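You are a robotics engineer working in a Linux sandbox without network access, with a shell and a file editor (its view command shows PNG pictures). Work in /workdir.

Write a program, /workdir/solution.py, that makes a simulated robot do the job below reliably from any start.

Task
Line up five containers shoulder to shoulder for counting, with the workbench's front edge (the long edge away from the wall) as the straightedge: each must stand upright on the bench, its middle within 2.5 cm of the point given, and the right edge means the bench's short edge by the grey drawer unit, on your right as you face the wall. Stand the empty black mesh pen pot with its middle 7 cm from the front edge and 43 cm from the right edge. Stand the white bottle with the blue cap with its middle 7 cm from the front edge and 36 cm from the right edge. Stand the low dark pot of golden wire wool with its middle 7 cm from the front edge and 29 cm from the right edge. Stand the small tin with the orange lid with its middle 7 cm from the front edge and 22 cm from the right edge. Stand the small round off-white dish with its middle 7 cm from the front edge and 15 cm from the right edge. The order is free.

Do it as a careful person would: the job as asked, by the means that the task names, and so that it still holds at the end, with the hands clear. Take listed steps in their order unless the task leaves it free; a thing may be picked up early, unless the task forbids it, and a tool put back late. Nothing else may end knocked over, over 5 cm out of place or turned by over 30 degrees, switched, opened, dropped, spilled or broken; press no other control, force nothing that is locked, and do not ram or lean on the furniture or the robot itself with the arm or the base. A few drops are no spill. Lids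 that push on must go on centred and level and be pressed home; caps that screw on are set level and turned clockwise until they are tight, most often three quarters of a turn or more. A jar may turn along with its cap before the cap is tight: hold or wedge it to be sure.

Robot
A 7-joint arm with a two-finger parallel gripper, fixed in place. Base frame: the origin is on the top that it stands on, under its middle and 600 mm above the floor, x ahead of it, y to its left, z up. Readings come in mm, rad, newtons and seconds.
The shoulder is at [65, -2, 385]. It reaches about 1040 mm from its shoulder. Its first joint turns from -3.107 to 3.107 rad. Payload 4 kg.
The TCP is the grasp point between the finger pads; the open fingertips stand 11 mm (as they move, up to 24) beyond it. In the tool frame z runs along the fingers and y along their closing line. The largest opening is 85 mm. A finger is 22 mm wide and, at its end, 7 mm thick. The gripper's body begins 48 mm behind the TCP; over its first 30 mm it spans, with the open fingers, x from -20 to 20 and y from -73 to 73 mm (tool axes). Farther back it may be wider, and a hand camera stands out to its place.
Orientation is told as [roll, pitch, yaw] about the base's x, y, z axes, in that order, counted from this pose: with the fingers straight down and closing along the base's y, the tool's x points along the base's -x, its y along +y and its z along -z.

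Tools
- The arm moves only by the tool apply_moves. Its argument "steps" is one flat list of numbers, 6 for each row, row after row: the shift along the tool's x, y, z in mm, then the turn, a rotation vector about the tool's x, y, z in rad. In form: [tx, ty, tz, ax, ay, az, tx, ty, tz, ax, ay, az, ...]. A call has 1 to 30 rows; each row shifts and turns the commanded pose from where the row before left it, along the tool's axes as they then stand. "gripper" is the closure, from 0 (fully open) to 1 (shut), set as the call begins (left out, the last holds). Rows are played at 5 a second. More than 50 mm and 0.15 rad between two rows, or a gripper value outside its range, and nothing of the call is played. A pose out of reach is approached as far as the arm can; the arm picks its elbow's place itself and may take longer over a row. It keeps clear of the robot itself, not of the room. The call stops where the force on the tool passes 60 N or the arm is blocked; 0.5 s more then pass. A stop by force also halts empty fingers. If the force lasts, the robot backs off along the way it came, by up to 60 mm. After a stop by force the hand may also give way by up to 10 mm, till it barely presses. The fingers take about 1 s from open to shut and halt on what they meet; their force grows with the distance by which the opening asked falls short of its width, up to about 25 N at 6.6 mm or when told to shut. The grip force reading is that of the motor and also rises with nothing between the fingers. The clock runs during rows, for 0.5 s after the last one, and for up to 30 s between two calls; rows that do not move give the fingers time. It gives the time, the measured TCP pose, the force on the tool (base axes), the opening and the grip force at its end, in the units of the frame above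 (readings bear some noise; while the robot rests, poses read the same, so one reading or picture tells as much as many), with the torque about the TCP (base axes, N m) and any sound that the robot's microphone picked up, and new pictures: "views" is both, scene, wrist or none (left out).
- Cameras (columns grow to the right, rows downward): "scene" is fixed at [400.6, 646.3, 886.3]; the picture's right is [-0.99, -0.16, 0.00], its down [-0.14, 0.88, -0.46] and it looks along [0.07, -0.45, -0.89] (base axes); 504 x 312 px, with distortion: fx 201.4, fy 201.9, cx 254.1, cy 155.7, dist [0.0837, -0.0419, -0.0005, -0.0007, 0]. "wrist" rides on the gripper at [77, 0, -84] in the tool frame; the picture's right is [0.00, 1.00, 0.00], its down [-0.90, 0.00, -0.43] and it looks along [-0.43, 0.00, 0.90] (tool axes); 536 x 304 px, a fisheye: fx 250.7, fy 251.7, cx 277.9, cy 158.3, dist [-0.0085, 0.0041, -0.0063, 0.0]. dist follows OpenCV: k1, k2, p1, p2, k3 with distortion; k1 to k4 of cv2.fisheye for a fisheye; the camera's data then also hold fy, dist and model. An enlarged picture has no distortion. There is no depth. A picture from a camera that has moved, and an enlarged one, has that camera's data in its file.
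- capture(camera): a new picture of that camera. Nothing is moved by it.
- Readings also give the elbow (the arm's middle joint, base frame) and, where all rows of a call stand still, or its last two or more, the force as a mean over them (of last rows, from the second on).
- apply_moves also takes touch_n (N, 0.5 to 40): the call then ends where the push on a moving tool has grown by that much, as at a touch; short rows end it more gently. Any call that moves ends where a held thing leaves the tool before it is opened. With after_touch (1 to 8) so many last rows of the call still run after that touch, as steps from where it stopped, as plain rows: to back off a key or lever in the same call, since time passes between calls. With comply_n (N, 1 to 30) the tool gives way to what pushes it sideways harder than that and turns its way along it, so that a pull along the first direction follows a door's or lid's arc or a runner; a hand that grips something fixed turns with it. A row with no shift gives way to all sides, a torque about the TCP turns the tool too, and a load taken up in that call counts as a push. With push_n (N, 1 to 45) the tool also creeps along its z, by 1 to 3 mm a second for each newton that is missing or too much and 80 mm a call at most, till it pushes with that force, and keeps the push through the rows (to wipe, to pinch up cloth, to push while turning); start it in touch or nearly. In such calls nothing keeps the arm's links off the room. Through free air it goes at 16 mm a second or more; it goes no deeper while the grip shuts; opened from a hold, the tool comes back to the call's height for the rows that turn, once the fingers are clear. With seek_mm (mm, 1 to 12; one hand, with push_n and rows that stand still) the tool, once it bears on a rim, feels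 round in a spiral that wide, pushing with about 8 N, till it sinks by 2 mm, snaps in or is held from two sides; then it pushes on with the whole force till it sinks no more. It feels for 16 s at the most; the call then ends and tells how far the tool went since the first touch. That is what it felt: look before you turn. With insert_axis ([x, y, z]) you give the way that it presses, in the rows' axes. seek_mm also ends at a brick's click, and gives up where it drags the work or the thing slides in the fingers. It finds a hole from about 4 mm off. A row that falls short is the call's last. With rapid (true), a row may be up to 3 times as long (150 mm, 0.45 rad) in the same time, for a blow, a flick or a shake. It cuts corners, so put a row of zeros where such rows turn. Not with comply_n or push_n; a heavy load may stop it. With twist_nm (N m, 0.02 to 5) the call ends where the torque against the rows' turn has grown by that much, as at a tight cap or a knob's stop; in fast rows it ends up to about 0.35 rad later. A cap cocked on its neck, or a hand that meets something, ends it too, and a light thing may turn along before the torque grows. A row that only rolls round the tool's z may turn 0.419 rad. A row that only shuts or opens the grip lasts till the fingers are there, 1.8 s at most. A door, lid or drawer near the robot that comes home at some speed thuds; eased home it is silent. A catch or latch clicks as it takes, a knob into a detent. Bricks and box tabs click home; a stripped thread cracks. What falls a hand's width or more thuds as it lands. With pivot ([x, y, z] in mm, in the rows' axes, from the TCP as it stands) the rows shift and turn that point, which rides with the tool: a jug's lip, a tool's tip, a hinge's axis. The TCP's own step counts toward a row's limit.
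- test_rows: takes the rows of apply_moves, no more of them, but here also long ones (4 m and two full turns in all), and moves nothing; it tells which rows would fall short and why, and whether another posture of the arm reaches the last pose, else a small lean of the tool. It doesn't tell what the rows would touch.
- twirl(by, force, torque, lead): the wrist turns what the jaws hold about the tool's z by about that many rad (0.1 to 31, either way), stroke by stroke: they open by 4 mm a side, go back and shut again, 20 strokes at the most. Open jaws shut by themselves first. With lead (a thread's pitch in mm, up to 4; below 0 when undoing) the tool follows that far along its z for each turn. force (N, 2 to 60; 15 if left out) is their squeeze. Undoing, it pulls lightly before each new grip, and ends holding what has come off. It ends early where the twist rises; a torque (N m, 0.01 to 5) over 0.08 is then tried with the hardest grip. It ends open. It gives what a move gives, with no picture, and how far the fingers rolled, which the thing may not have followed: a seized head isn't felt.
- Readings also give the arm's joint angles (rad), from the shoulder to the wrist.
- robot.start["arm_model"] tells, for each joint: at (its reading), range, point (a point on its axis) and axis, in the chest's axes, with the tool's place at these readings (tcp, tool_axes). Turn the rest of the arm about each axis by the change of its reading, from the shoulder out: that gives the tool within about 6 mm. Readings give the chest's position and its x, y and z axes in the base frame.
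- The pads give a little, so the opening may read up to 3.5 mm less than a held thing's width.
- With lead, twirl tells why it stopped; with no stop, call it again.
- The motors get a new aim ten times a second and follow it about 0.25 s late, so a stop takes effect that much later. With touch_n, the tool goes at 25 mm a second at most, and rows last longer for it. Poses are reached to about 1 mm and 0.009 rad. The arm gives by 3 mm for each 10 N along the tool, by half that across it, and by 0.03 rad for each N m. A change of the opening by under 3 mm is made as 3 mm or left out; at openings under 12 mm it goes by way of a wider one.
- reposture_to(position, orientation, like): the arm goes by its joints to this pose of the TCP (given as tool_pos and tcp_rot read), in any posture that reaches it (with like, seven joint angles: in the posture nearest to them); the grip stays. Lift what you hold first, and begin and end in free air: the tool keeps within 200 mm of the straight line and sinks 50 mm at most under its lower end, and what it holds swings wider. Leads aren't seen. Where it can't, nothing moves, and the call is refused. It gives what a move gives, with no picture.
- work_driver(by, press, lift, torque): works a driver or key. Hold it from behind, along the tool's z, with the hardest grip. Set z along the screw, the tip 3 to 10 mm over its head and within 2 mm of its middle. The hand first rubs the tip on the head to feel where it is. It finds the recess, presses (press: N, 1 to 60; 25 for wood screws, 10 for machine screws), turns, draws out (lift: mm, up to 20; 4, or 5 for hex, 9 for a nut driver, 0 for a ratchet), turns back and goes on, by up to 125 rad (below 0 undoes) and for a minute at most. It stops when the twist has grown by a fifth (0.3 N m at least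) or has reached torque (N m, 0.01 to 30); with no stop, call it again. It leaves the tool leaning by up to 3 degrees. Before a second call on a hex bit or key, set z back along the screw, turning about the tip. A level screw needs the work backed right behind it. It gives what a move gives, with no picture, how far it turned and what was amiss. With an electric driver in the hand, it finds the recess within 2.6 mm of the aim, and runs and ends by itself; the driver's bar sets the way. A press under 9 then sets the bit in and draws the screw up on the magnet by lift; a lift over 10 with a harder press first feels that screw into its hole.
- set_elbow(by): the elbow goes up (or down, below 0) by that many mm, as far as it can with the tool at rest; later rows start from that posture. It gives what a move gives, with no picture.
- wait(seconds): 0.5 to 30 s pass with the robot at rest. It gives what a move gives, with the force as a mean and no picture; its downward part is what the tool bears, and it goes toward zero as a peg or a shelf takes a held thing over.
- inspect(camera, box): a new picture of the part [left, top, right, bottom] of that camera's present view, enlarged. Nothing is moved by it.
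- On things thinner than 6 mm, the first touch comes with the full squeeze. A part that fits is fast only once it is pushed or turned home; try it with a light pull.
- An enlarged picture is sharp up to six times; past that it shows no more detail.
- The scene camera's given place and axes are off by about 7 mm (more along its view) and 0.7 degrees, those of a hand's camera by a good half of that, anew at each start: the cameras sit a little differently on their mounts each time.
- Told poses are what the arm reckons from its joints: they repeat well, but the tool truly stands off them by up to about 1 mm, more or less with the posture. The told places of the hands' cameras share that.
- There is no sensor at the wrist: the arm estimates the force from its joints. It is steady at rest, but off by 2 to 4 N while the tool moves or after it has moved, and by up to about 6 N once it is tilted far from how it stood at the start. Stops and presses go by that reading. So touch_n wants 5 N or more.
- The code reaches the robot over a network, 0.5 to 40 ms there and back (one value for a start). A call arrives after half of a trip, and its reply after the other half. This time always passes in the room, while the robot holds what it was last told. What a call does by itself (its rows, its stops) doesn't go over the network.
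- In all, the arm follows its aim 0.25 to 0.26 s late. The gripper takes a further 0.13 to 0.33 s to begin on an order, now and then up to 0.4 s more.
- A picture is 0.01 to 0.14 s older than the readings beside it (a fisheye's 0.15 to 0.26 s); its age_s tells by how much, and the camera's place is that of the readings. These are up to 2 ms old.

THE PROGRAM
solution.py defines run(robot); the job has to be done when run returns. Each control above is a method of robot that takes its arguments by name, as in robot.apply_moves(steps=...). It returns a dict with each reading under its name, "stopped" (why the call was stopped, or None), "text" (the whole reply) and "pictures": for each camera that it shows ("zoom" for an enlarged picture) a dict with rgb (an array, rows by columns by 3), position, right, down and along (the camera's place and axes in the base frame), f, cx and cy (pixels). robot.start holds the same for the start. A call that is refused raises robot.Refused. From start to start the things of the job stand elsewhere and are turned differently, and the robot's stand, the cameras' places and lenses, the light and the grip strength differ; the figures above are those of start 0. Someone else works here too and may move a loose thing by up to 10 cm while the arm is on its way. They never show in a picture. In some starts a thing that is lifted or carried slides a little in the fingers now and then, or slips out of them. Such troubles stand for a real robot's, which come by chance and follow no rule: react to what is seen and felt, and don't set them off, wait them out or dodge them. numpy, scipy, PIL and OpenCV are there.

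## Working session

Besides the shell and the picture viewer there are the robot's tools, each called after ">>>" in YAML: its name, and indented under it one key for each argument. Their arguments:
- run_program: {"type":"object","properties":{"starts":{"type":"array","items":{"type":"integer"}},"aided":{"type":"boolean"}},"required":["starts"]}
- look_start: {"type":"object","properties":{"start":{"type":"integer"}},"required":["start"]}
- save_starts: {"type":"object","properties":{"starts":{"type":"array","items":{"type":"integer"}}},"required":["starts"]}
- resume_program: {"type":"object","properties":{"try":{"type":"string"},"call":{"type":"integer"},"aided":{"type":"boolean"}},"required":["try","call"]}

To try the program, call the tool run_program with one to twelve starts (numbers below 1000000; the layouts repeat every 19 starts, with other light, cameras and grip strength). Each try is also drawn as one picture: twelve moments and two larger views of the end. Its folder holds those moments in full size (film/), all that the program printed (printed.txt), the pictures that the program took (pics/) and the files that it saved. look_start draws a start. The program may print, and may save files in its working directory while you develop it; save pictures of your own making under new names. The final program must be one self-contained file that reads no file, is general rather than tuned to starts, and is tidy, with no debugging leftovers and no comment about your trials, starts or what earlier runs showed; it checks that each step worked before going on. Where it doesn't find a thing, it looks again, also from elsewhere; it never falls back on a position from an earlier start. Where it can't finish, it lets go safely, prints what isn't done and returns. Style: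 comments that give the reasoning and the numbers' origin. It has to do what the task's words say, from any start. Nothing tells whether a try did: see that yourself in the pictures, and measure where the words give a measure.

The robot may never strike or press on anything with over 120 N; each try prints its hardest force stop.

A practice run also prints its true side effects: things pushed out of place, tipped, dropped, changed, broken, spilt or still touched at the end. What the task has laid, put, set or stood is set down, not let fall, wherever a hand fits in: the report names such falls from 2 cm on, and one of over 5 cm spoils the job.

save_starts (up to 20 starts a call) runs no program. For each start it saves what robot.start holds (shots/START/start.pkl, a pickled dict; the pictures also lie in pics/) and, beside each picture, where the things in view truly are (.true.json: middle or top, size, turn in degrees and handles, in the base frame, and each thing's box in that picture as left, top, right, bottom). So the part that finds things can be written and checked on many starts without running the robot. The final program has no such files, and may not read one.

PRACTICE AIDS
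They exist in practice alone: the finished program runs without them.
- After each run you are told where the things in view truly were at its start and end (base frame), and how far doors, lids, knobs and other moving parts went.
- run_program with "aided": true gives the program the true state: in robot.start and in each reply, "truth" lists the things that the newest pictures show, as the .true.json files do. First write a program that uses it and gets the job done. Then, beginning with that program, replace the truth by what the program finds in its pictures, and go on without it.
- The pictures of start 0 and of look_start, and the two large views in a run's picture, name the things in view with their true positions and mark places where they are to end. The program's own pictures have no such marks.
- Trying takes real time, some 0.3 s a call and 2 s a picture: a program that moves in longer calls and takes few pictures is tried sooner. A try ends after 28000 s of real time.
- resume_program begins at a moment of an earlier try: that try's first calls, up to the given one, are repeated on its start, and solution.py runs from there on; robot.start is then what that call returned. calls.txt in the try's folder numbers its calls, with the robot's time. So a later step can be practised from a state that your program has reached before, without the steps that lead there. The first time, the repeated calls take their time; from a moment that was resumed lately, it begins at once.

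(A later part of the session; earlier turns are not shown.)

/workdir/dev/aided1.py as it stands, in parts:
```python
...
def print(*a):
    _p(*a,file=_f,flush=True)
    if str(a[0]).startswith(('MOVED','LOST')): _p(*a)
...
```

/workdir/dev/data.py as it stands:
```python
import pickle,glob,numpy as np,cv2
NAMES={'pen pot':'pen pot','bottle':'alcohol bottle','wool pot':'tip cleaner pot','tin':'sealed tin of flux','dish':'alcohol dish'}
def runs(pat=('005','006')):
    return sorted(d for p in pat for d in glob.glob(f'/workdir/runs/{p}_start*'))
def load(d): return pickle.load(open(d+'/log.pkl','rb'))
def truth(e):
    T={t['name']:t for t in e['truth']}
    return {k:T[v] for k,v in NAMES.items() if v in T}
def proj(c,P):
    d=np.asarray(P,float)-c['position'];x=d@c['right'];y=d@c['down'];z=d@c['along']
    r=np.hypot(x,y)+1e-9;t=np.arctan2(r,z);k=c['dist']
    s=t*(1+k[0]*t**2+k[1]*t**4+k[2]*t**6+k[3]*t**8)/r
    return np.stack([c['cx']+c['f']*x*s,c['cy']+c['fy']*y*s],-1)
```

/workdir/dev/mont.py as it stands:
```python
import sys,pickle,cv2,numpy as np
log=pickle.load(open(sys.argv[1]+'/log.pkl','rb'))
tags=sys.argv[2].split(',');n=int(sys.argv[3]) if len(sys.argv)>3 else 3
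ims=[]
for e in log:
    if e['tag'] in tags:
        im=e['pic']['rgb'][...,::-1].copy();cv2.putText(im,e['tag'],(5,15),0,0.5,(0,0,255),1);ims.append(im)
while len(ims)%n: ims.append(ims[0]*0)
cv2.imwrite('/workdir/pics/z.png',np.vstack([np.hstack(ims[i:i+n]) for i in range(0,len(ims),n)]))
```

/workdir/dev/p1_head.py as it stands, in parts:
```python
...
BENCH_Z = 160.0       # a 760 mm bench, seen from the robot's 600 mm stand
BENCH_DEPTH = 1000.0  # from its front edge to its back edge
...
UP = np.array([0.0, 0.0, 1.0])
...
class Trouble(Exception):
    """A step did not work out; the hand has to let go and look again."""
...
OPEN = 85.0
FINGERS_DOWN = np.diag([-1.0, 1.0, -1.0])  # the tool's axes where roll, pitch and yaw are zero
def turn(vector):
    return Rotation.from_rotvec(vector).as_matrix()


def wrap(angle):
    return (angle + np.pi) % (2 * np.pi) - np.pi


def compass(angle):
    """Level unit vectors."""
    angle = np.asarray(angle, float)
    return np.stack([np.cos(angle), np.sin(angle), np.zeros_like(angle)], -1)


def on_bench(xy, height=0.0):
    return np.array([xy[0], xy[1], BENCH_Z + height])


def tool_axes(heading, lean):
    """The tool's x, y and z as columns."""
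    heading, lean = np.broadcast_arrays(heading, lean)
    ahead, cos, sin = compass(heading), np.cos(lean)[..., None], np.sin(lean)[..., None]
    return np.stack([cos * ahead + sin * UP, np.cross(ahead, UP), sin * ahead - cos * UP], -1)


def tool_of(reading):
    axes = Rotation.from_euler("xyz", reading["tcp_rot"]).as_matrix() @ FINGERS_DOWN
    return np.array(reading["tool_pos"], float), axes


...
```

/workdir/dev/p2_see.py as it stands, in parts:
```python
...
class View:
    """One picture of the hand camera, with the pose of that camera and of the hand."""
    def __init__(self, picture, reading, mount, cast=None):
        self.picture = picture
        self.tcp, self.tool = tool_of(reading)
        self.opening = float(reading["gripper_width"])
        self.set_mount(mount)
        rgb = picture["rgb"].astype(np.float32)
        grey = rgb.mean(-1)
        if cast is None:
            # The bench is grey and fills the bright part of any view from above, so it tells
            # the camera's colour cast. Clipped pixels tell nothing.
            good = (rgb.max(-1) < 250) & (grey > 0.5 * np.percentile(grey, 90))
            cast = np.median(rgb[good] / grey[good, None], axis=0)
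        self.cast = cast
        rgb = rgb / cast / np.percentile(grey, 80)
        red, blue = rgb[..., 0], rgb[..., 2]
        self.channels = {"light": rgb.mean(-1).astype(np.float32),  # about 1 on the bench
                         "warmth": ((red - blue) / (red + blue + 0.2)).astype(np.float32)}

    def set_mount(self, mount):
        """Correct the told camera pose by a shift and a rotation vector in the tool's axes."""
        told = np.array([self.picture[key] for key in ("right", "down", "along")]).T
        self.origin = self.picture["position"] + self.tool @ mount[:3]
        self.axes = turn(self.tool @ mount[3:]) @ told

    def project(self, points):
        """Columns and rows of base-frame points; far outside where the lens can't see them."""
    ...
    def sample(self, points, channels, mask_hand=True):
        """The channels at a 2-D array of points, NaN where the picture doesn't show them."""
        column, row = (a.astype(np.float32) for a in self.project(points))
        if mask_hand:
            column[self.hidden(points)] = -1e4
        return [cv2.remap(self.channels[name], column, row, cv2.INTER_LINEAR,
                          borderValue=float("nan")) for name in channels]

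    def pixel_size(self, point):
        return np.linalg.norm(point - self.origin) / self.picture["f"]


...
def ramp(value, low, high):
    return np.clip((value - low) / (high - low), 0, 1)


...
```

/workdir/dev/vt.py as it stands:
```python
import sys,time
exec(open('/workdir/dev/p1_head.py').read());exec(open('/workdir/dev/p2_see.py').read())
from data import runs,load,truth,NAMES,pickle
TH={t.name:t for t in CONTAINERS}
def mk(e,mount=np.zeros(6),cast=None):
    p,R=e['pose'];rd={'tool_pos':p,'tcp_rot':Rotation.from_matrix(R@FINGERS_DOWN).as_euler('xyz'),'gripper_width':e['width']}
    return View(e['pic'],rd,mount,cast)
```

View /workdir/start0/pics/000_scene.png

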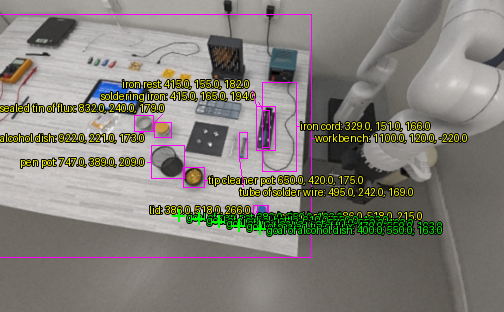

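```bash
cd /workdir; python dev/mont.py runs/006_start2 start,survey,final 3; ls runs/006_start2/pics | wc -l
```

```text
108
```

View /workdir/pics/z.png

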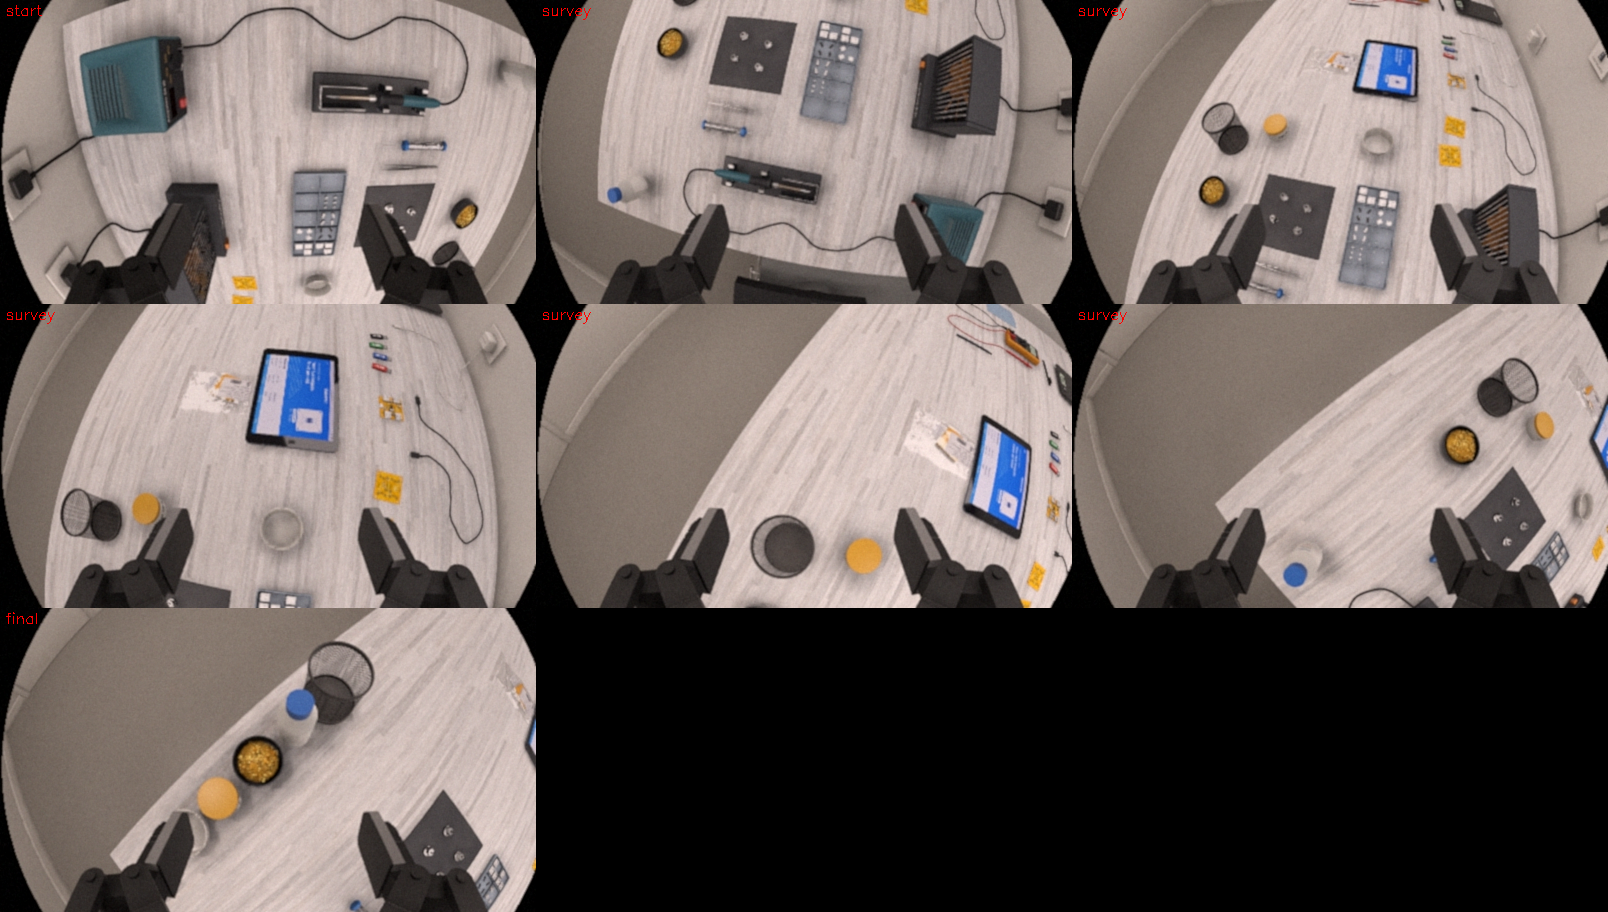

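```bash
cd /workdir/dev; cat > p3_calib.py <<'EOF'
# ---------------------------------------------------------------------------- camera mount

def pad_edges(opening):
    """Points on those edges of the pads that stand out against the bench, in the tool frame.

    Gives each point, the way its edge runs and the way out of the pad. The sizes are the pads'
    as the pictures show them: their edges are rounded, which takes 1 to 2 mm off.
    """
    inner, outer, tip, side = opening / 2 - 0.4, opening / 2 + 7.7, 9.3, 9.7
    rows = []
    for first, last, count, out in (
            ((side, inner + 2.5, tip), (side, outer - 1.5, tip), 5, (0, 0, 1)),
            ((6, inner, tip), (-6, inner, tip), 8, (0, -1, 0)),
            ((-side, inner, tip - 7), (-side, inner, tip - 32), 10, (-1, 0, 0)),
            ((side, outer, tip - 2), (side, outer, tip - 9), 5, (0, 1, 0))):
        run = np.sign(np.subtract(last, first))
        for point in np.linspace(first, last, count):
            rows += [np.array([point, run, out]) * [1, mirror, 1] for mirror in (1, -1)]
    return np.moveaxis(rows, 1, 0)


def calibrate(views):
    """The camera's true mount, from where these views show the open pads; None if they don't.

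    What matters for a grasp is where a thing stands relative to the pads, so they are the best
    target. They keep their place in the picture while the background changes, and so each
    pixel's brightest value shows them against bare bench.
    """
    view = View(views[0].picture, views[0].reading, np.zeros(6), views[0].cast)
    light = np.max([each.channels["light"] for each in views], axis=0)
    points, runs, outs = (part @ view.tool.T for part in pad_edges(view.opening))
    points = points + view.tcp

    def brightness(pixels):
        return ndimage.map_coordinates(light, [pixels[..., 1], pixels[..., 0]], order=1,
                                       mode="nearest")

    def pictured(places, directions):
        start, end = (np.stack(view.project(p), -1) for p in (places, places + directions))
        return start, (end - start) / np.linalg.norm(end - start, axis=-1, keepdims=True)

    # The mount is off by about 4 mm and 0.007 rad about each axis: search four times as far.
    shifts = np.mgrid[-16:17, -16:17, -16:17].reshape(3, -1).T @ view.tool.T
    pixels, out = pictured(points - shifts[:, None], outs)
    contrast = np.minimum(brightness(pixels + 2 * out), 0.8) - brightness(pixels - 2 * out)
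    best = np.argmax(contrast.mean(axis=1))
    if contrast[best].mean() < 0.15:
        return None
    pixels, out, offsets = pixels[best], out[best], np.arange(-6, 6.01, 0.25)
    profiles = brightness(pixels[:, None] + offsets[:, None] * out[:, None])
    slope = np.maximum(np.gradient(profiles, axis=1), 0) ** 2 * (np.abs(offsets) < 4)
    found = pixels + out * ((slope @ offsets) / (slope.sum(axis=1) + 1e-9))[:, None]
    spread = np.array([4.0, 4.0, 4.0, 0.007, 0.007, 0.007])

    def misses(scaled):
        view.set_mount(scaled * spread)
        edge, run = pictured(points, runs)
        across = (found - edge)[:, 0] * run[:, 1] - (found - edge)[:, 1] * run[:, 0]
        return np.r_[across / 0.5, scaled]  # an edge is found to half a pixel

    return least_squares(misses, np.zeros(6)).x * spread


EOF
cat > p4_bench.py <<'EOF'
# ---------------------------------------------------------------------------- the bench

@dataclass
class Bench:
    """The task's frame: u counts from the right edge, v from the front edge."""
    corner: np.ndarray  # the front right corner
    heading: float      # the direction of u

    @property
    def axes(self):
        return compass([self.heading, self.heading - np.pi / 2])[:, :2]

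    def xy(self, uv):
        return self.corner + np.asarray(uv, float) @ self.axes

    def uv(self, xy):
        return (np.asarray(xy, float) - self.corner) @ self.axes.T


def rough_bench(views):
    """The rectangle that holds the most light and the least dark: the floor is the darker.

    Of its corners, the front right one is told by the robot, which stands beyond the right edge.
    """
    cell = 12.0
    x, y = np.mgrid[-1200:1201:cell, -1200:1201:cell]
    points = np.stack([x, y, np.full_like(x, BENCH_Z)], -1)
    votes = np.zeros_like(x)
    for view in views:
        light, = view.sample(points, ("light",))
        steep = np.linalg.norm(points - view.origin, axis=-1) < 2.5 * (view.origin[2] - BENCH_Z)
        votes += steep * np.nan_to_num(2 * ramp(light, 0.65, 0.85) - 1)
    places, votes = points[votes != 0][:, :2], np.clip(votes[votes != 0], -1, 1)
    u_steps, v_steps = np.arange(0, 1700, cell), np.arange(-1700, 1700, cell)
    depth = int(BENCH_DEPTH / cell)
    best = (-np.inf, None)
    for heading in np.radians(np.arange(-180, 180, 2)):
        about_base = Bench(np.zeros(2), heading)
        grid = np.histogram2d(*about_base.uv(places).T, (u_steps, v_steps), weights=votes)[0]
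        beyond = grid[::-1, ::-1].cumsum(0).cumsum(1)[::-1, ::-1]
        inside = beyond[:, :-depth] - beyond[:, depth:]
        i, j = np.unravel_index(np.argmax(inside), inside.shape)
        if inside[i, j] > best[0]:
            best = (inside[i, j], Bench(about_base.xy((u_steps[i], v_steps[j])), heading))
    return best[1]


def fit_bench(views, bench):
    """Fit the right and front edges near a rough bench; None unless both of them show."""
    along = np.arange(20.0, 900.0, 15.0)
    for span in (50.0, 15.0):
        across = np.arange(-span - 12, span + 12.1, 1.0)
        grid = np.stack(np.meshgrid(along, across, indexing="ij"), -1)
        marks, sides = [], []
        for side, uv in enumerate((grid[..., ::-1], grid)):  # the right edge, the front edge
            points = np.dstack([bench.xy(uv), np.full(uv.shape[:2], BENCH_Z)])
            for view in views:
                # From beyond an edge the camera sees the top's side face, not the floor.
                if bench.uv(view.origin[:2])[side] < 0:
                    continue
                light, = view.sample(points, ("light",))
                rise = np.nan_to_num(ndimage.gaussian_filter1d(light, 3, order=1))
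                for i, j in enumerate(np.argmax(rise[:, 12:-12], axis=1) + 12):
                    if (rise[i, j] > 0.02 and light[i, j + 12] > 0.65
                            and view.pixel_size(points[i, j]) < 3):
                        marks.append(points[i, j, :2])
                        sides.append(side)
        if min(sides.count(0), sides.count(1)) < 10:
            return None

        def misses(guess):
            return Bench(guess[:2], guess[2]).uv(marks)[np.arange(len(marks)), sides]

        result = least_squares(misses, [*bench.corner, bench.heading], loss="cauchy",
                               f_scale=span / 5, x_scale=[1, 1, 0.002])
        bench = Bench(result.x[:2], result.x[2])
    agreeing = np.array(sides)[np.abs(result.fun) < 6]
    return bench if np.bincount(agreeing, minlength=2).min() >= 10 else None


EOF
python - <<'EOF'
import re
s=open('p2_see.py').read()
s=s.replace("        self.picture = picture\n","        self.picture, self.reading = picture, reading\n")
open('p2_see.py','w').write(s)
s=open('vt.py').read()
s=s.replace("exec(open('/workdir/dev/p1_head.py').read());exec(open('/workdir/dev/p2_see.py').read())","import glob\nfor _f in sorted(glob.glob('/workdir/dev/p[0-9]_*.py')): exec(compile(open(_f).read(),_f,'exec'))")
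s+='''
np.set_printoptions(precision=2,suppress=True,linewidth=170)
def true_bench(T):
    b=[t for t in T if t['name']=='workbench'][0];yaw=np.radians(b['yaw']-180);B=Bench(np.zeros(2),yaw)
    return Bench(np.array(b['centre'][:2])-B.xy((850,500)),yaw)
'''
open('vt.py','w').write(s)
EOF
cat > t1.py <<'EOF'
from vt import *
M=pickle.load(open('mounts.pkl','rb'))
for d in runs():
    log=load(d);cast=mk(log[2]).cast
    sv=[e for e in log if e['tag']=='survey']
    vs=[mk(e,cast=cast) for e in sv]
    t0=time.time();m=calibrate(vs);t1=time.time()
    eff=lambda m:m[:3]+np.cross(m[3:],np.array([0,0,10])-[77,0,-84])
    tb=true_bench(sv[0]['truth'])
    rb=rough_bench(vs[:2]);t2=time.time();b0=fit_bench(vs[:2],rb)
    for v in vs: v.set_mount(m)
    b=fit_bench(vs,rb);t3=time.time()
    er=lambda b: None if b is None else np.r_[tb.uv(b.corner),np.degrees(wrap(b.heading-tb.heading))]
    print(d[-8:],eff(m)-eff(M[d]),er(rb),er(b0),er(b),np.round([t1-t0,t2-t1,t3-t2],1),np.percentile([np.percentile(e['pic']['rgb'].mean(-1),80) for e in log],[0,10,50,100]))
EOF
python t1.py
```

```text
5_start0 [ 0.87 -0.68 -0.36] [14.  0.  0.] [0.92 2.46 0.23] [ 1.53 -1.16  0.07] [0.5 0.1 0. ] [181.67 186.07 198.67 220.67]
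5_start4 [1.05 0.05 0.36] [ 12. -12.   0.] [ 1.69 -5.26  0.08] [-0.38 -4.5  -0.12] [0.3 0.1 0. ] [205.33 220.7  232.5  253.67]
6_start1 [-0.08 -0.18  0.01] [14. -2.  0.] [3.51 6.96 0.5 ] [1.3  2.12 0.02] [0.3 0.1 0. ] [170.   185.4  202.83 232.  ]
_start10 [ 0.08  0.01 -0.47] [ 174.   -164.39  -30.  ] None None [0.5 0.1 0. ] [154.33 169.77 185.17 203.33]
_start11 [ 0.22  0.77 -0.31] [ 2. -2.  0.] [-4.16 -1.08  0.05] [-1.36  0.1  -0.1 ] [0.3 0.1 0. ] [178.67 189.8  201.83 231.67]
_start13 [-0.37 -0.24 -0.51] [ -0. -12.   0.] [-3.37 -7.05 -0.05] [ 0.9  -0.01 -0.23] [0.3 0.1 0. ] [176.33 193.73 211.33 238.67]
_start14 [-0.39 -0.28  0.02] [14.  0.  0.] [10.17 -3.7  -0.03] [ 0.33 -1.54  0.27] [0.4 0.1 0. ] [188.33 205.4  220.83 243.67]
_start15 [ 0.45  0.61 -0.63] [ 731.32 -125.64  -56.  ] None None [0.3 0.1 0. ] [213.67 224.03 239.83 254.33]
_start17 [-0.28  0.68 -0.3 ] [14.  0.  0.] [ 9.02 12.96  0.  ] [ 3.27  0.57 -0.12] [0.3 0.1 0. ] [176.33 180.93 196.5  232.67]
_start18 [-0.12  0.64  0.58] [ 567.17 -169.13  -46.  ] None None [0.5 0.1 0. ] [172.67 192.27 205.17 221.  ]
6_start2 [ 0.4  -0.37  0.28] [2. 0. 0.] [-2.74  1.96  0.29] [ 2.31 -0.15  0.08] [0.3 0.1 0. ] [169.   177.7  191.67 212.  ]
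6_start3 [-0.55  0.22  0.15] [14.  0.  0.] [ 7.86  6.79 -0.43] [-0.8   4.06  0.22] [0.3 0.1 0. ] [202.33 219.83 239.5  255.  ]
6_start6 [-0.32  0.56  0.25] [ 271.17 -102.66  -34.  ] None None [0.4 0.1 0. ] [189.33 207.67 217.5  254.  ]
6_start7 [ 0.67  0.35 -0.16] [-9.12 -4.1   1.  ] [-8.51 -6.5   0.45] [-2.38 -1.54 -0.  ] [0.3 0.1 0. ] [169.67 188.43 200.33 229.  ]
```

```bash
cd /workdir/dev; cat > t2.py <<'EOF'
from vt import *
ims=[]
for s in (10,15,18,6):
    log=load(f'/workdir/runs/006_start{s}');cast=mk(log[2]).cast
    vs=[mk(e,cast=cast) for e in log if e['tag']=='survey']
    ims.append(np.hstack([vs[i].picture['rgb'][...,::-1] for i in (0,1,4)]))
    L=vs[1].channels['light'];print(s,L[60,80],L[100:130,250:280].mean(),L[100,490])
cv2.imwrite('../pics/z.png',np.vstack(ims))
EOF
python t2.py
```

```text
10 0.69456196 1.0164055 0.88597554
15 0.7014325 1.0092937 0.8977172
18 0.63926345 1.0228003 0.88954395
6 0.64300936 1.0196797 0.94585323
```

View /workdir/pics/z.png

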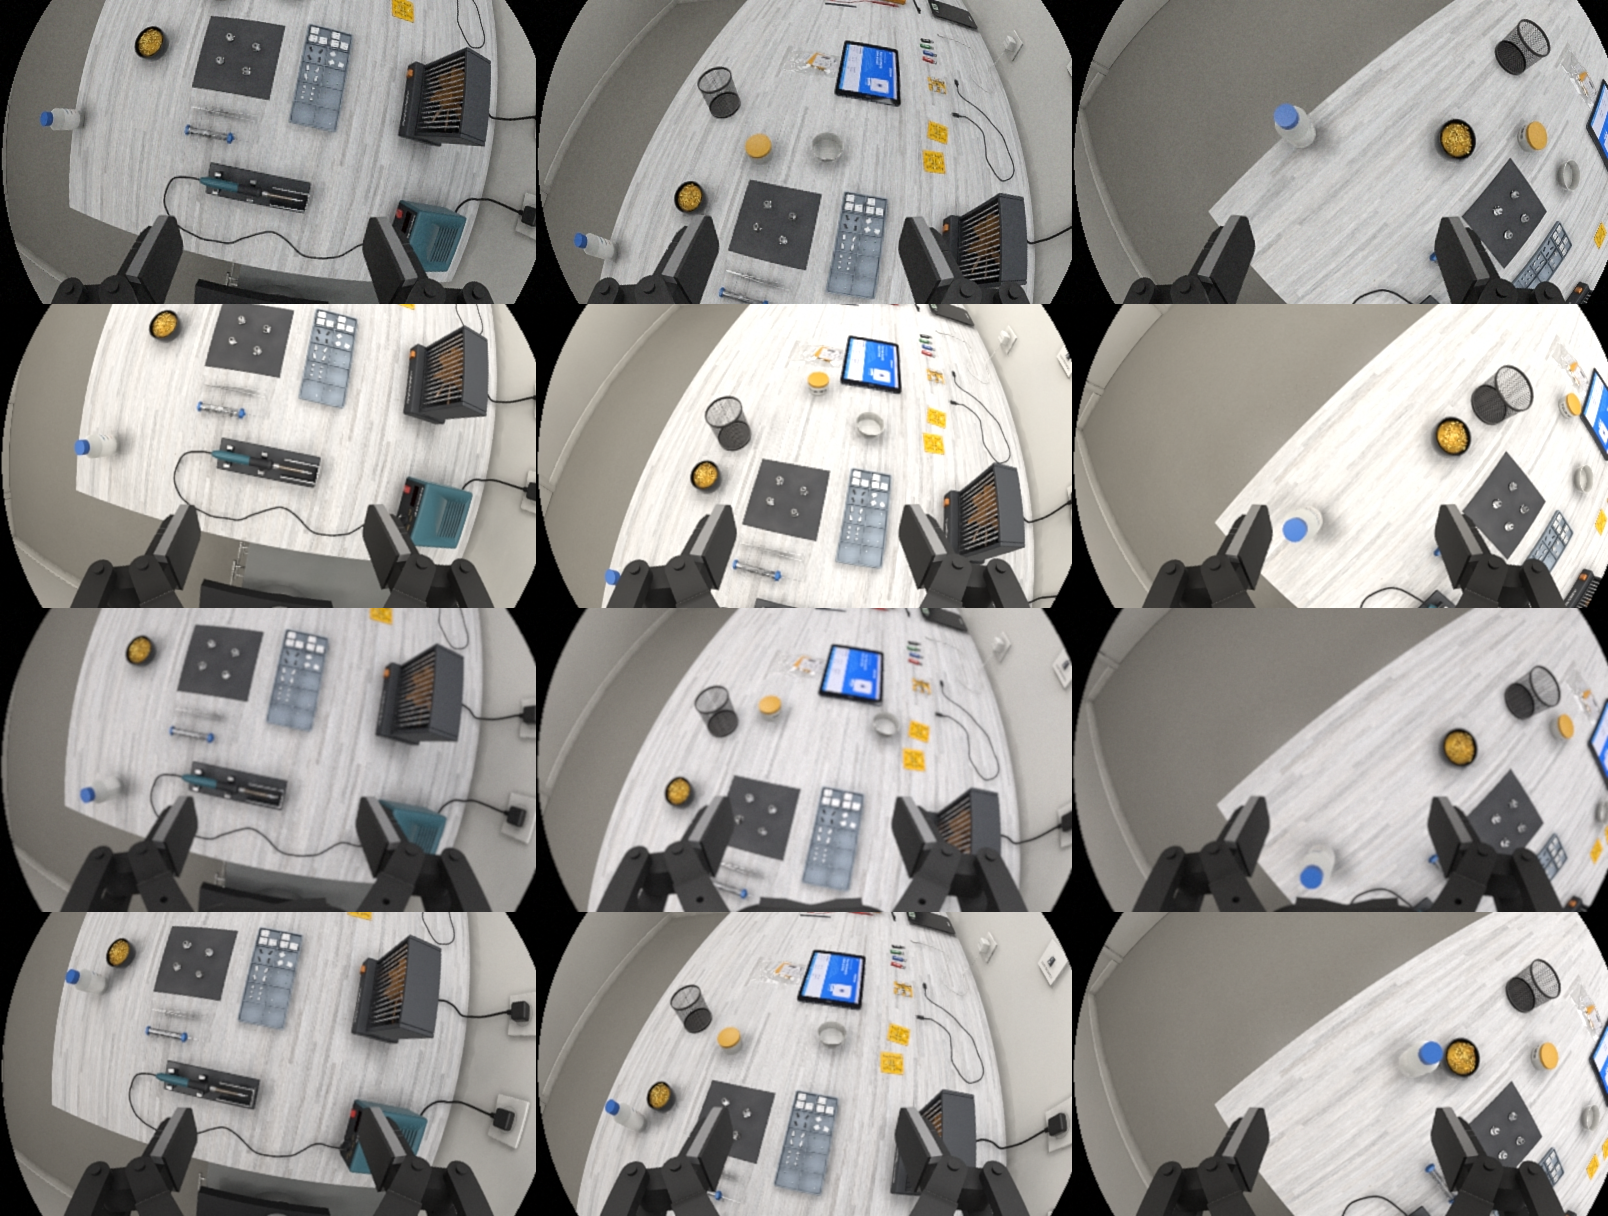

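```bash
cd /workdir/dev; python - <<'EOF'
s=open('p4_bench.py').read()
a=s.index('def rough_bench');b=s.index('def fit_bench')
s=s[:a]+'''def rough_bench(views):
    """The corner with the longest steps from dark floor to light top on both of its sides.

    The front right corner is told from the others by the robot, which stands beyond the right
    edge. The dark has to last for 80 mm, which it doesn't beside most things on the bench.
    """
    cell, reach = 8.0, 1200.0
    steps = np.arange(-reach, reach, cell)
    grid = np.stack(np.meshgrid(steps, steps, indexing="ij"), -1)
    points = np.dstack([grid, np.full(grid.shape[:2], BENCH_Z)])
    mosaic = np.fmax.reduce([view.sample(points, ("light",))[0] for view in views])
    best = (-1.0, None)
    for heading in np.radians(np.arange(-180, 180, 2)):
        about_base = Bench(np.zeros(2), heading)
        rows, columns = np.moveaxis((about_base.xy(grid) + reach) / cell, -1, 0).astype(np.float32)
        light = cv2.remap(mosaic, columns, rows, cv2.INTER_NEAREST, borderValue=float("nan"))
        lengths = []
        for across in (0, 1):
            outside = np.fmax.reduce([np.roll(light, cells, across) for cells in (2, 5, 10)])
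            step = np.nan_to_num(ramp(np.roll(light, -2, across) - outside, 0.1, 0.2))
            lengths.append(np.flip(np.flip(step).cumsum(1 - across)))
        score = lengths[0] * lengths[1] * (grid[..., 0] > 0)
        corner = np.unravel_index(np.argmax(score), score.shape)
        if score[corner] > best[0]:
            best = (score[corner], Bench(about_base.xy(grid[corner]), heading))
    return best[1]


'''+s[b:]
open('p4_bench.py','w').write(s)
EOF
sed -i 's/,np.percentile(\[np.percentile.*$/)/' t1.py; python t1.py
```

```text
5_start0 [ 0.87 -0.68 -0.36] [6. 4. 0.] [0.9  2.56 0.24] [ 1.58 -1.22  0.07] [0.5 0.4 0. ]
5_start4 [1.05 0.05 0.36] [ 12. -12.   0.] [ 1.69 -5.26  0.08] [-0.38 -4.5  -0.12] [0.4 0.4 0. ]
6_start1 [-0.08 -0.18  0.01] [-2. -6.  0.] [3.59 6.95 0.49] [1.17 2.22 0.03] [0.4 0.4 0. ]
_start10 [ 0.08  0.01 -0.47] [ -2. -30.   0.] [ -8.03 -21.21  -0.13] [-0.54 -0.29 -0.04] [0.4 0.4 0. ]
_start11 [ 0.22  0.77 -0.31] [-2.  2.  0.] [-4.13 -1.13  0.05] [-1.5   0.2  -0.09] [0.4 0.4 0. ]
_start13 [-0.37 -0.24 -0.51] [  4. -20.   0.] [-3.39 -7.06 -0.06] [ 0.83  0.07 -0.22] [0.5 0.4 0. ]
_start14 [-0.39 -0.28  0.02] [ -2. -12.   0.] [10.15 -3.59 -0.04] [ 0.23 -1.5   0.27] [0.3 0.4 0. ]
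_start15 [ 0.45  0.61 -0.63] [12. -6.  0.] [3.29 4.88 0.  ] [0.9  1.   0.08] [0.3 0.4 0. ]
_start17 [-0.28  0.68 -0.3 ] [-2.  4.  0.] [ 8.91 12.92  0.01] [ 3.34  0.52 -0.13] [0.5 0.4 0. ]
_start18 [-0.12  0.64  0.58] [6. 4. 0.] [13.16  8.6  -0.23] [2.62 3.67 0.03] [0.3 0.4 0. ]
6_start2 [ 0.4  -0.37  0.28] [  6. -12.   0.] [-2.7   1.95  0.29] [ 2.38 -0.2   0.07] [0.3 0.4 0. ]
6_start3 [-0.55  0.22  0.15] [-2. -4.  0.] [ 7.83  6.83 -0.42] [-0.77  4.05  0.22] [0.4 0.4 0. ]
6_start6 [-0.32  0.56  0.25] [-2. -2.  0.] [6.36 3.79 0.08] [ 1.64  0.13 -0.09] [0.3 0.4 0. ]
6_start7 [ 0.67  0.35 -0.16] [-5.05 -0.17  1.  ] [-8.51 -6.53  0.46] [-2.34 -1.53 -0.01] [0.3 0.4 0. ]
```

```bash
cd /workdir/dev; cat > p6_arm.py <<'EOF'
# ---------------------------------------------------------------------------- the arm

# From robot.start["arm_model"]: where the shoulder's axes meet, and the three lengths.
SHOULDER = np.array([60.0, 0.0, 385.0])
UPPER_ARM, FOREARM, WRIST_TO_TCP = 420.8, 314.3, 309.5
# The wrist's distance from the shoulder: the elbow folds to 243 mm and stretches to 735 mm,
# and close to either end the arm no longer follows its aim.
STRETCH = (280.0, 724.0)
WRIST_BEND = 1.9  # joint 6 stops at 2.04 rad


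def wrist_of(poses):
    """The wrist's place relative to the shoulder."""
    fingers = tool_axes(poses[..., 3], poses[..., 4])[..., 2]
    return poses[..., :3] - WRIST_TO_TCP * fingers - SHOULDER


def arm_angles(poses):
    """The base's turn, the upper arm's angle from upright and the elbow's bend, elbow up."""
    x, y, z = np.moveaxis(wrist_of(poses), -1, 0)
    square = x * x + y * y + z * z
    bend = np.arccos(np.clip((square - UPPER_ARM ** 2 - FOREARM ** 2)
                             / (2 * UPPER_ARM * FOREARM), -1, 1))
    inner = np.arctan2(FOREARM * np.sin(bend), UPPER_ARM + FOREARM * np.cos(bend))
    return np.arctan2(y, x), np.arctan2(np.hypot(x, y), z) - inner, bend


def reach_margin(poses):
    """Roughly how many mm the poses lie within the arm's reach."""
    stretch = np.linalg.norm(wrist_of(poses), axis=-1)
    base, upper, bend = arm_angles(poses)
    forearm = tool_axes(base, np.pi - upper - bend)[..., 2]
    fingers = tool_axes(poses[..., 3], poses[..., 4])[..., 2]
    wrist_bend = np.arccos(np.clip(np.sum(forearm * fingers, -1), -1, 1))
    return np.minimum.reduce([stretch - STRETCH[0], STRETCH[1] - stretch,
                              (WRIST_BEND - wrist_bend) * WRIST_TO_TCP])


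def within_reach(pose):
    """The pose, shifted level toward or away from the base until it is easy to reach."""
    pose = np.array(pose, float)
    wrist = wrist_of(pose)
    level = np.hypot(*wrist[:2])
    least, most = (np.sqrt(max(stretch ** 2 - wrist[2] ** 2, 200.0 ** 2))
                   for stretch in (STRETCH[0] + 40, STRETCH[1] - 15))
    pose[:2] += wrist[:2] * (np.clip(level, least, most) / level - 1)
    return pose


def bearing(xy):
    """The compass direction from the shoulder."""
    xy = np.asarray(xy, float)
    return np.arctan2(xy[..., 1] - SHOULDER[1], xy[..., 0] - SHOULDER[0])


class Arm:
    """The robot, moved from pose to pose."""

    def __init__(self, robot):
        self.robot = robot
        self.reading = robot.start

    @property
    def pose(self):
        position, axes = tool_of(self.reading)
        heading = np.arctan2(axes[0, 1], -axes[1, 1])
        return np.array([*position, heading, np.arctan2(axes[2, 0], axes[2, 2] * -1)])

    def move(self, pose, speed=200.0, touch=None):
        """Go straight to a pose; tells whether the hand got there without being stopped."""
        position, axes = tool_of(self.reading)
        shift = pose[:3] - position
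        spin = Rotation.from_matrix(axes.T @ tool_axes(*pose[3:])).as_rotvec()
        # Rows play at 5 a second. A turn counts as the way of a point 300 mm from its axis.
        count = int(max(np.linalg.norm(shift), 300 * np.linalg.norm(spin)) * 5 / speed) + 1
        rows = [[*(shift / count) @ axes @ turn(spin * i / count), *spin / count]
                for i in range(count)]
        rows += [[0.0] * 6] * 3  # the arm and the pictures lag by 0.25 s each
        guard = {} if touch is None else {"touch_n": touch}
        for first in range(0, len(rows), 30):
            steps = np.ravel(rows[first:first + 30]).tolist()
            self.reading = self.robot.apply_moves(steps=steps, **guard)
            if self.reading["stopped"]:
                return False
        return np.linalg.norm(self.pose[:3] - pose[:3]) < 5

    def go(self, pose, speed=200.0, touch=None):
        """Move through what should be free air."""
        if not self.move(pose, speed, touch):
            raise Trouble(self.reading["stopped"] or "the arm fell short")

    def reposture(self, pose):
        """Go to a pose in free air by the joints, to end with the elbow straight up.

        Left to itself the arm lets its elbow wander sideways, until a wrist joint runs out.
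        """
        axes = tool_axes(*pose[3:])
        base, upper, bend = arm_angles(pose)
        rest = (turn(base * UP) @ turn([0, upper + bend, 0])).T @ axes @ np.diag([-1, -1, 1])
        roll, pitch, twist = Rotation.from_matrix(rest).as_euler("ZYZ")
        if abs(roll) > np.pi / 2:
            roll, pitch, twist = wrap(roll + np.pi), -pitch, wrap(twist + np.pi)
        self.reading = self.robot.reposture_to(
            position=pose[:3].tolist(),
            orientation=Rotation.from_matrix(axes @ FINGERS_DOWN).as_euler("xyz").tolist(),
            like=np.array([base, upper, 0, bend, -roll, pitch, -twist]).tolist())

    def set_opening(self, opening):
        """Drive the fingers to an opening; gives the one at which they came to rest."""
        self.reading = self.robot.apply_moves(steps=[0.0] * 6, gripper=1 - opening / OPEN)
        return self.reading["gripper_width"]


EOF
cat > survey_main.py <<'EOF'
def viewpoint(xy, height, lean):
    heading = bearing(xy)
    camera = tool_axes(heading, lean) @ [77, 0, -84]
    tcp = on_bench(xy, height) - camera * [1, 1, 0]
    tcp -= compass(heading) * (height + camera[2]) * np.tan(lean - 0.35)
    return within_reach([*tcp, heading, lean])

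def run(robot):
    import pickle
    arm=Arm(robot);log=[];views=[];cast=None
    def shot(tag):
        nonlocal cast
        r=robot.capture(camera='wrist')
        log.append(dict(tag=tag,name=None,pic=r['pictures']['wrist'],truth=r['truth'],pose=tool_of(arm.reading),width=arm.reading['gripper_width'],keys=list(r.keys()),q=arm.reading['joint angles']))
        v=View(r['pictures']['wrist'],arm.reading,np.zeros(6),cast);cast=v.cast;views.append(v)
    try:
        p=arm.pose;p[2]=500;arm.go(p)
        arm.reposture(np.array([60+420*np.cos(.2),420*np.sin(.2),520,.2,.35]));arm.go(arm.pose);shot('survey')
        arm.go(np.array([60+520*np.cos(.2),520*np.sin(.2),520,.2,.95]));shot('survey')
        b=fit_bench(views,rough_bench(views))
        for uv,h,l in [((420,600),240,.6),((680,540),220,.8),((680,260),220,.8),((430,130),220,.5),((170,160),240,.35)]:
            arm.go(viewpoint(b.xy(uv),h,l));shot('survey')
    finally: pickle.dump(log,open('log.pkl','wb'))
EOF
cat p1_head.py p2_see.py p3_calib.py p4_bench.py p6_arm.py survey_main.py > ../solution.py
```

```text
(no output)
```

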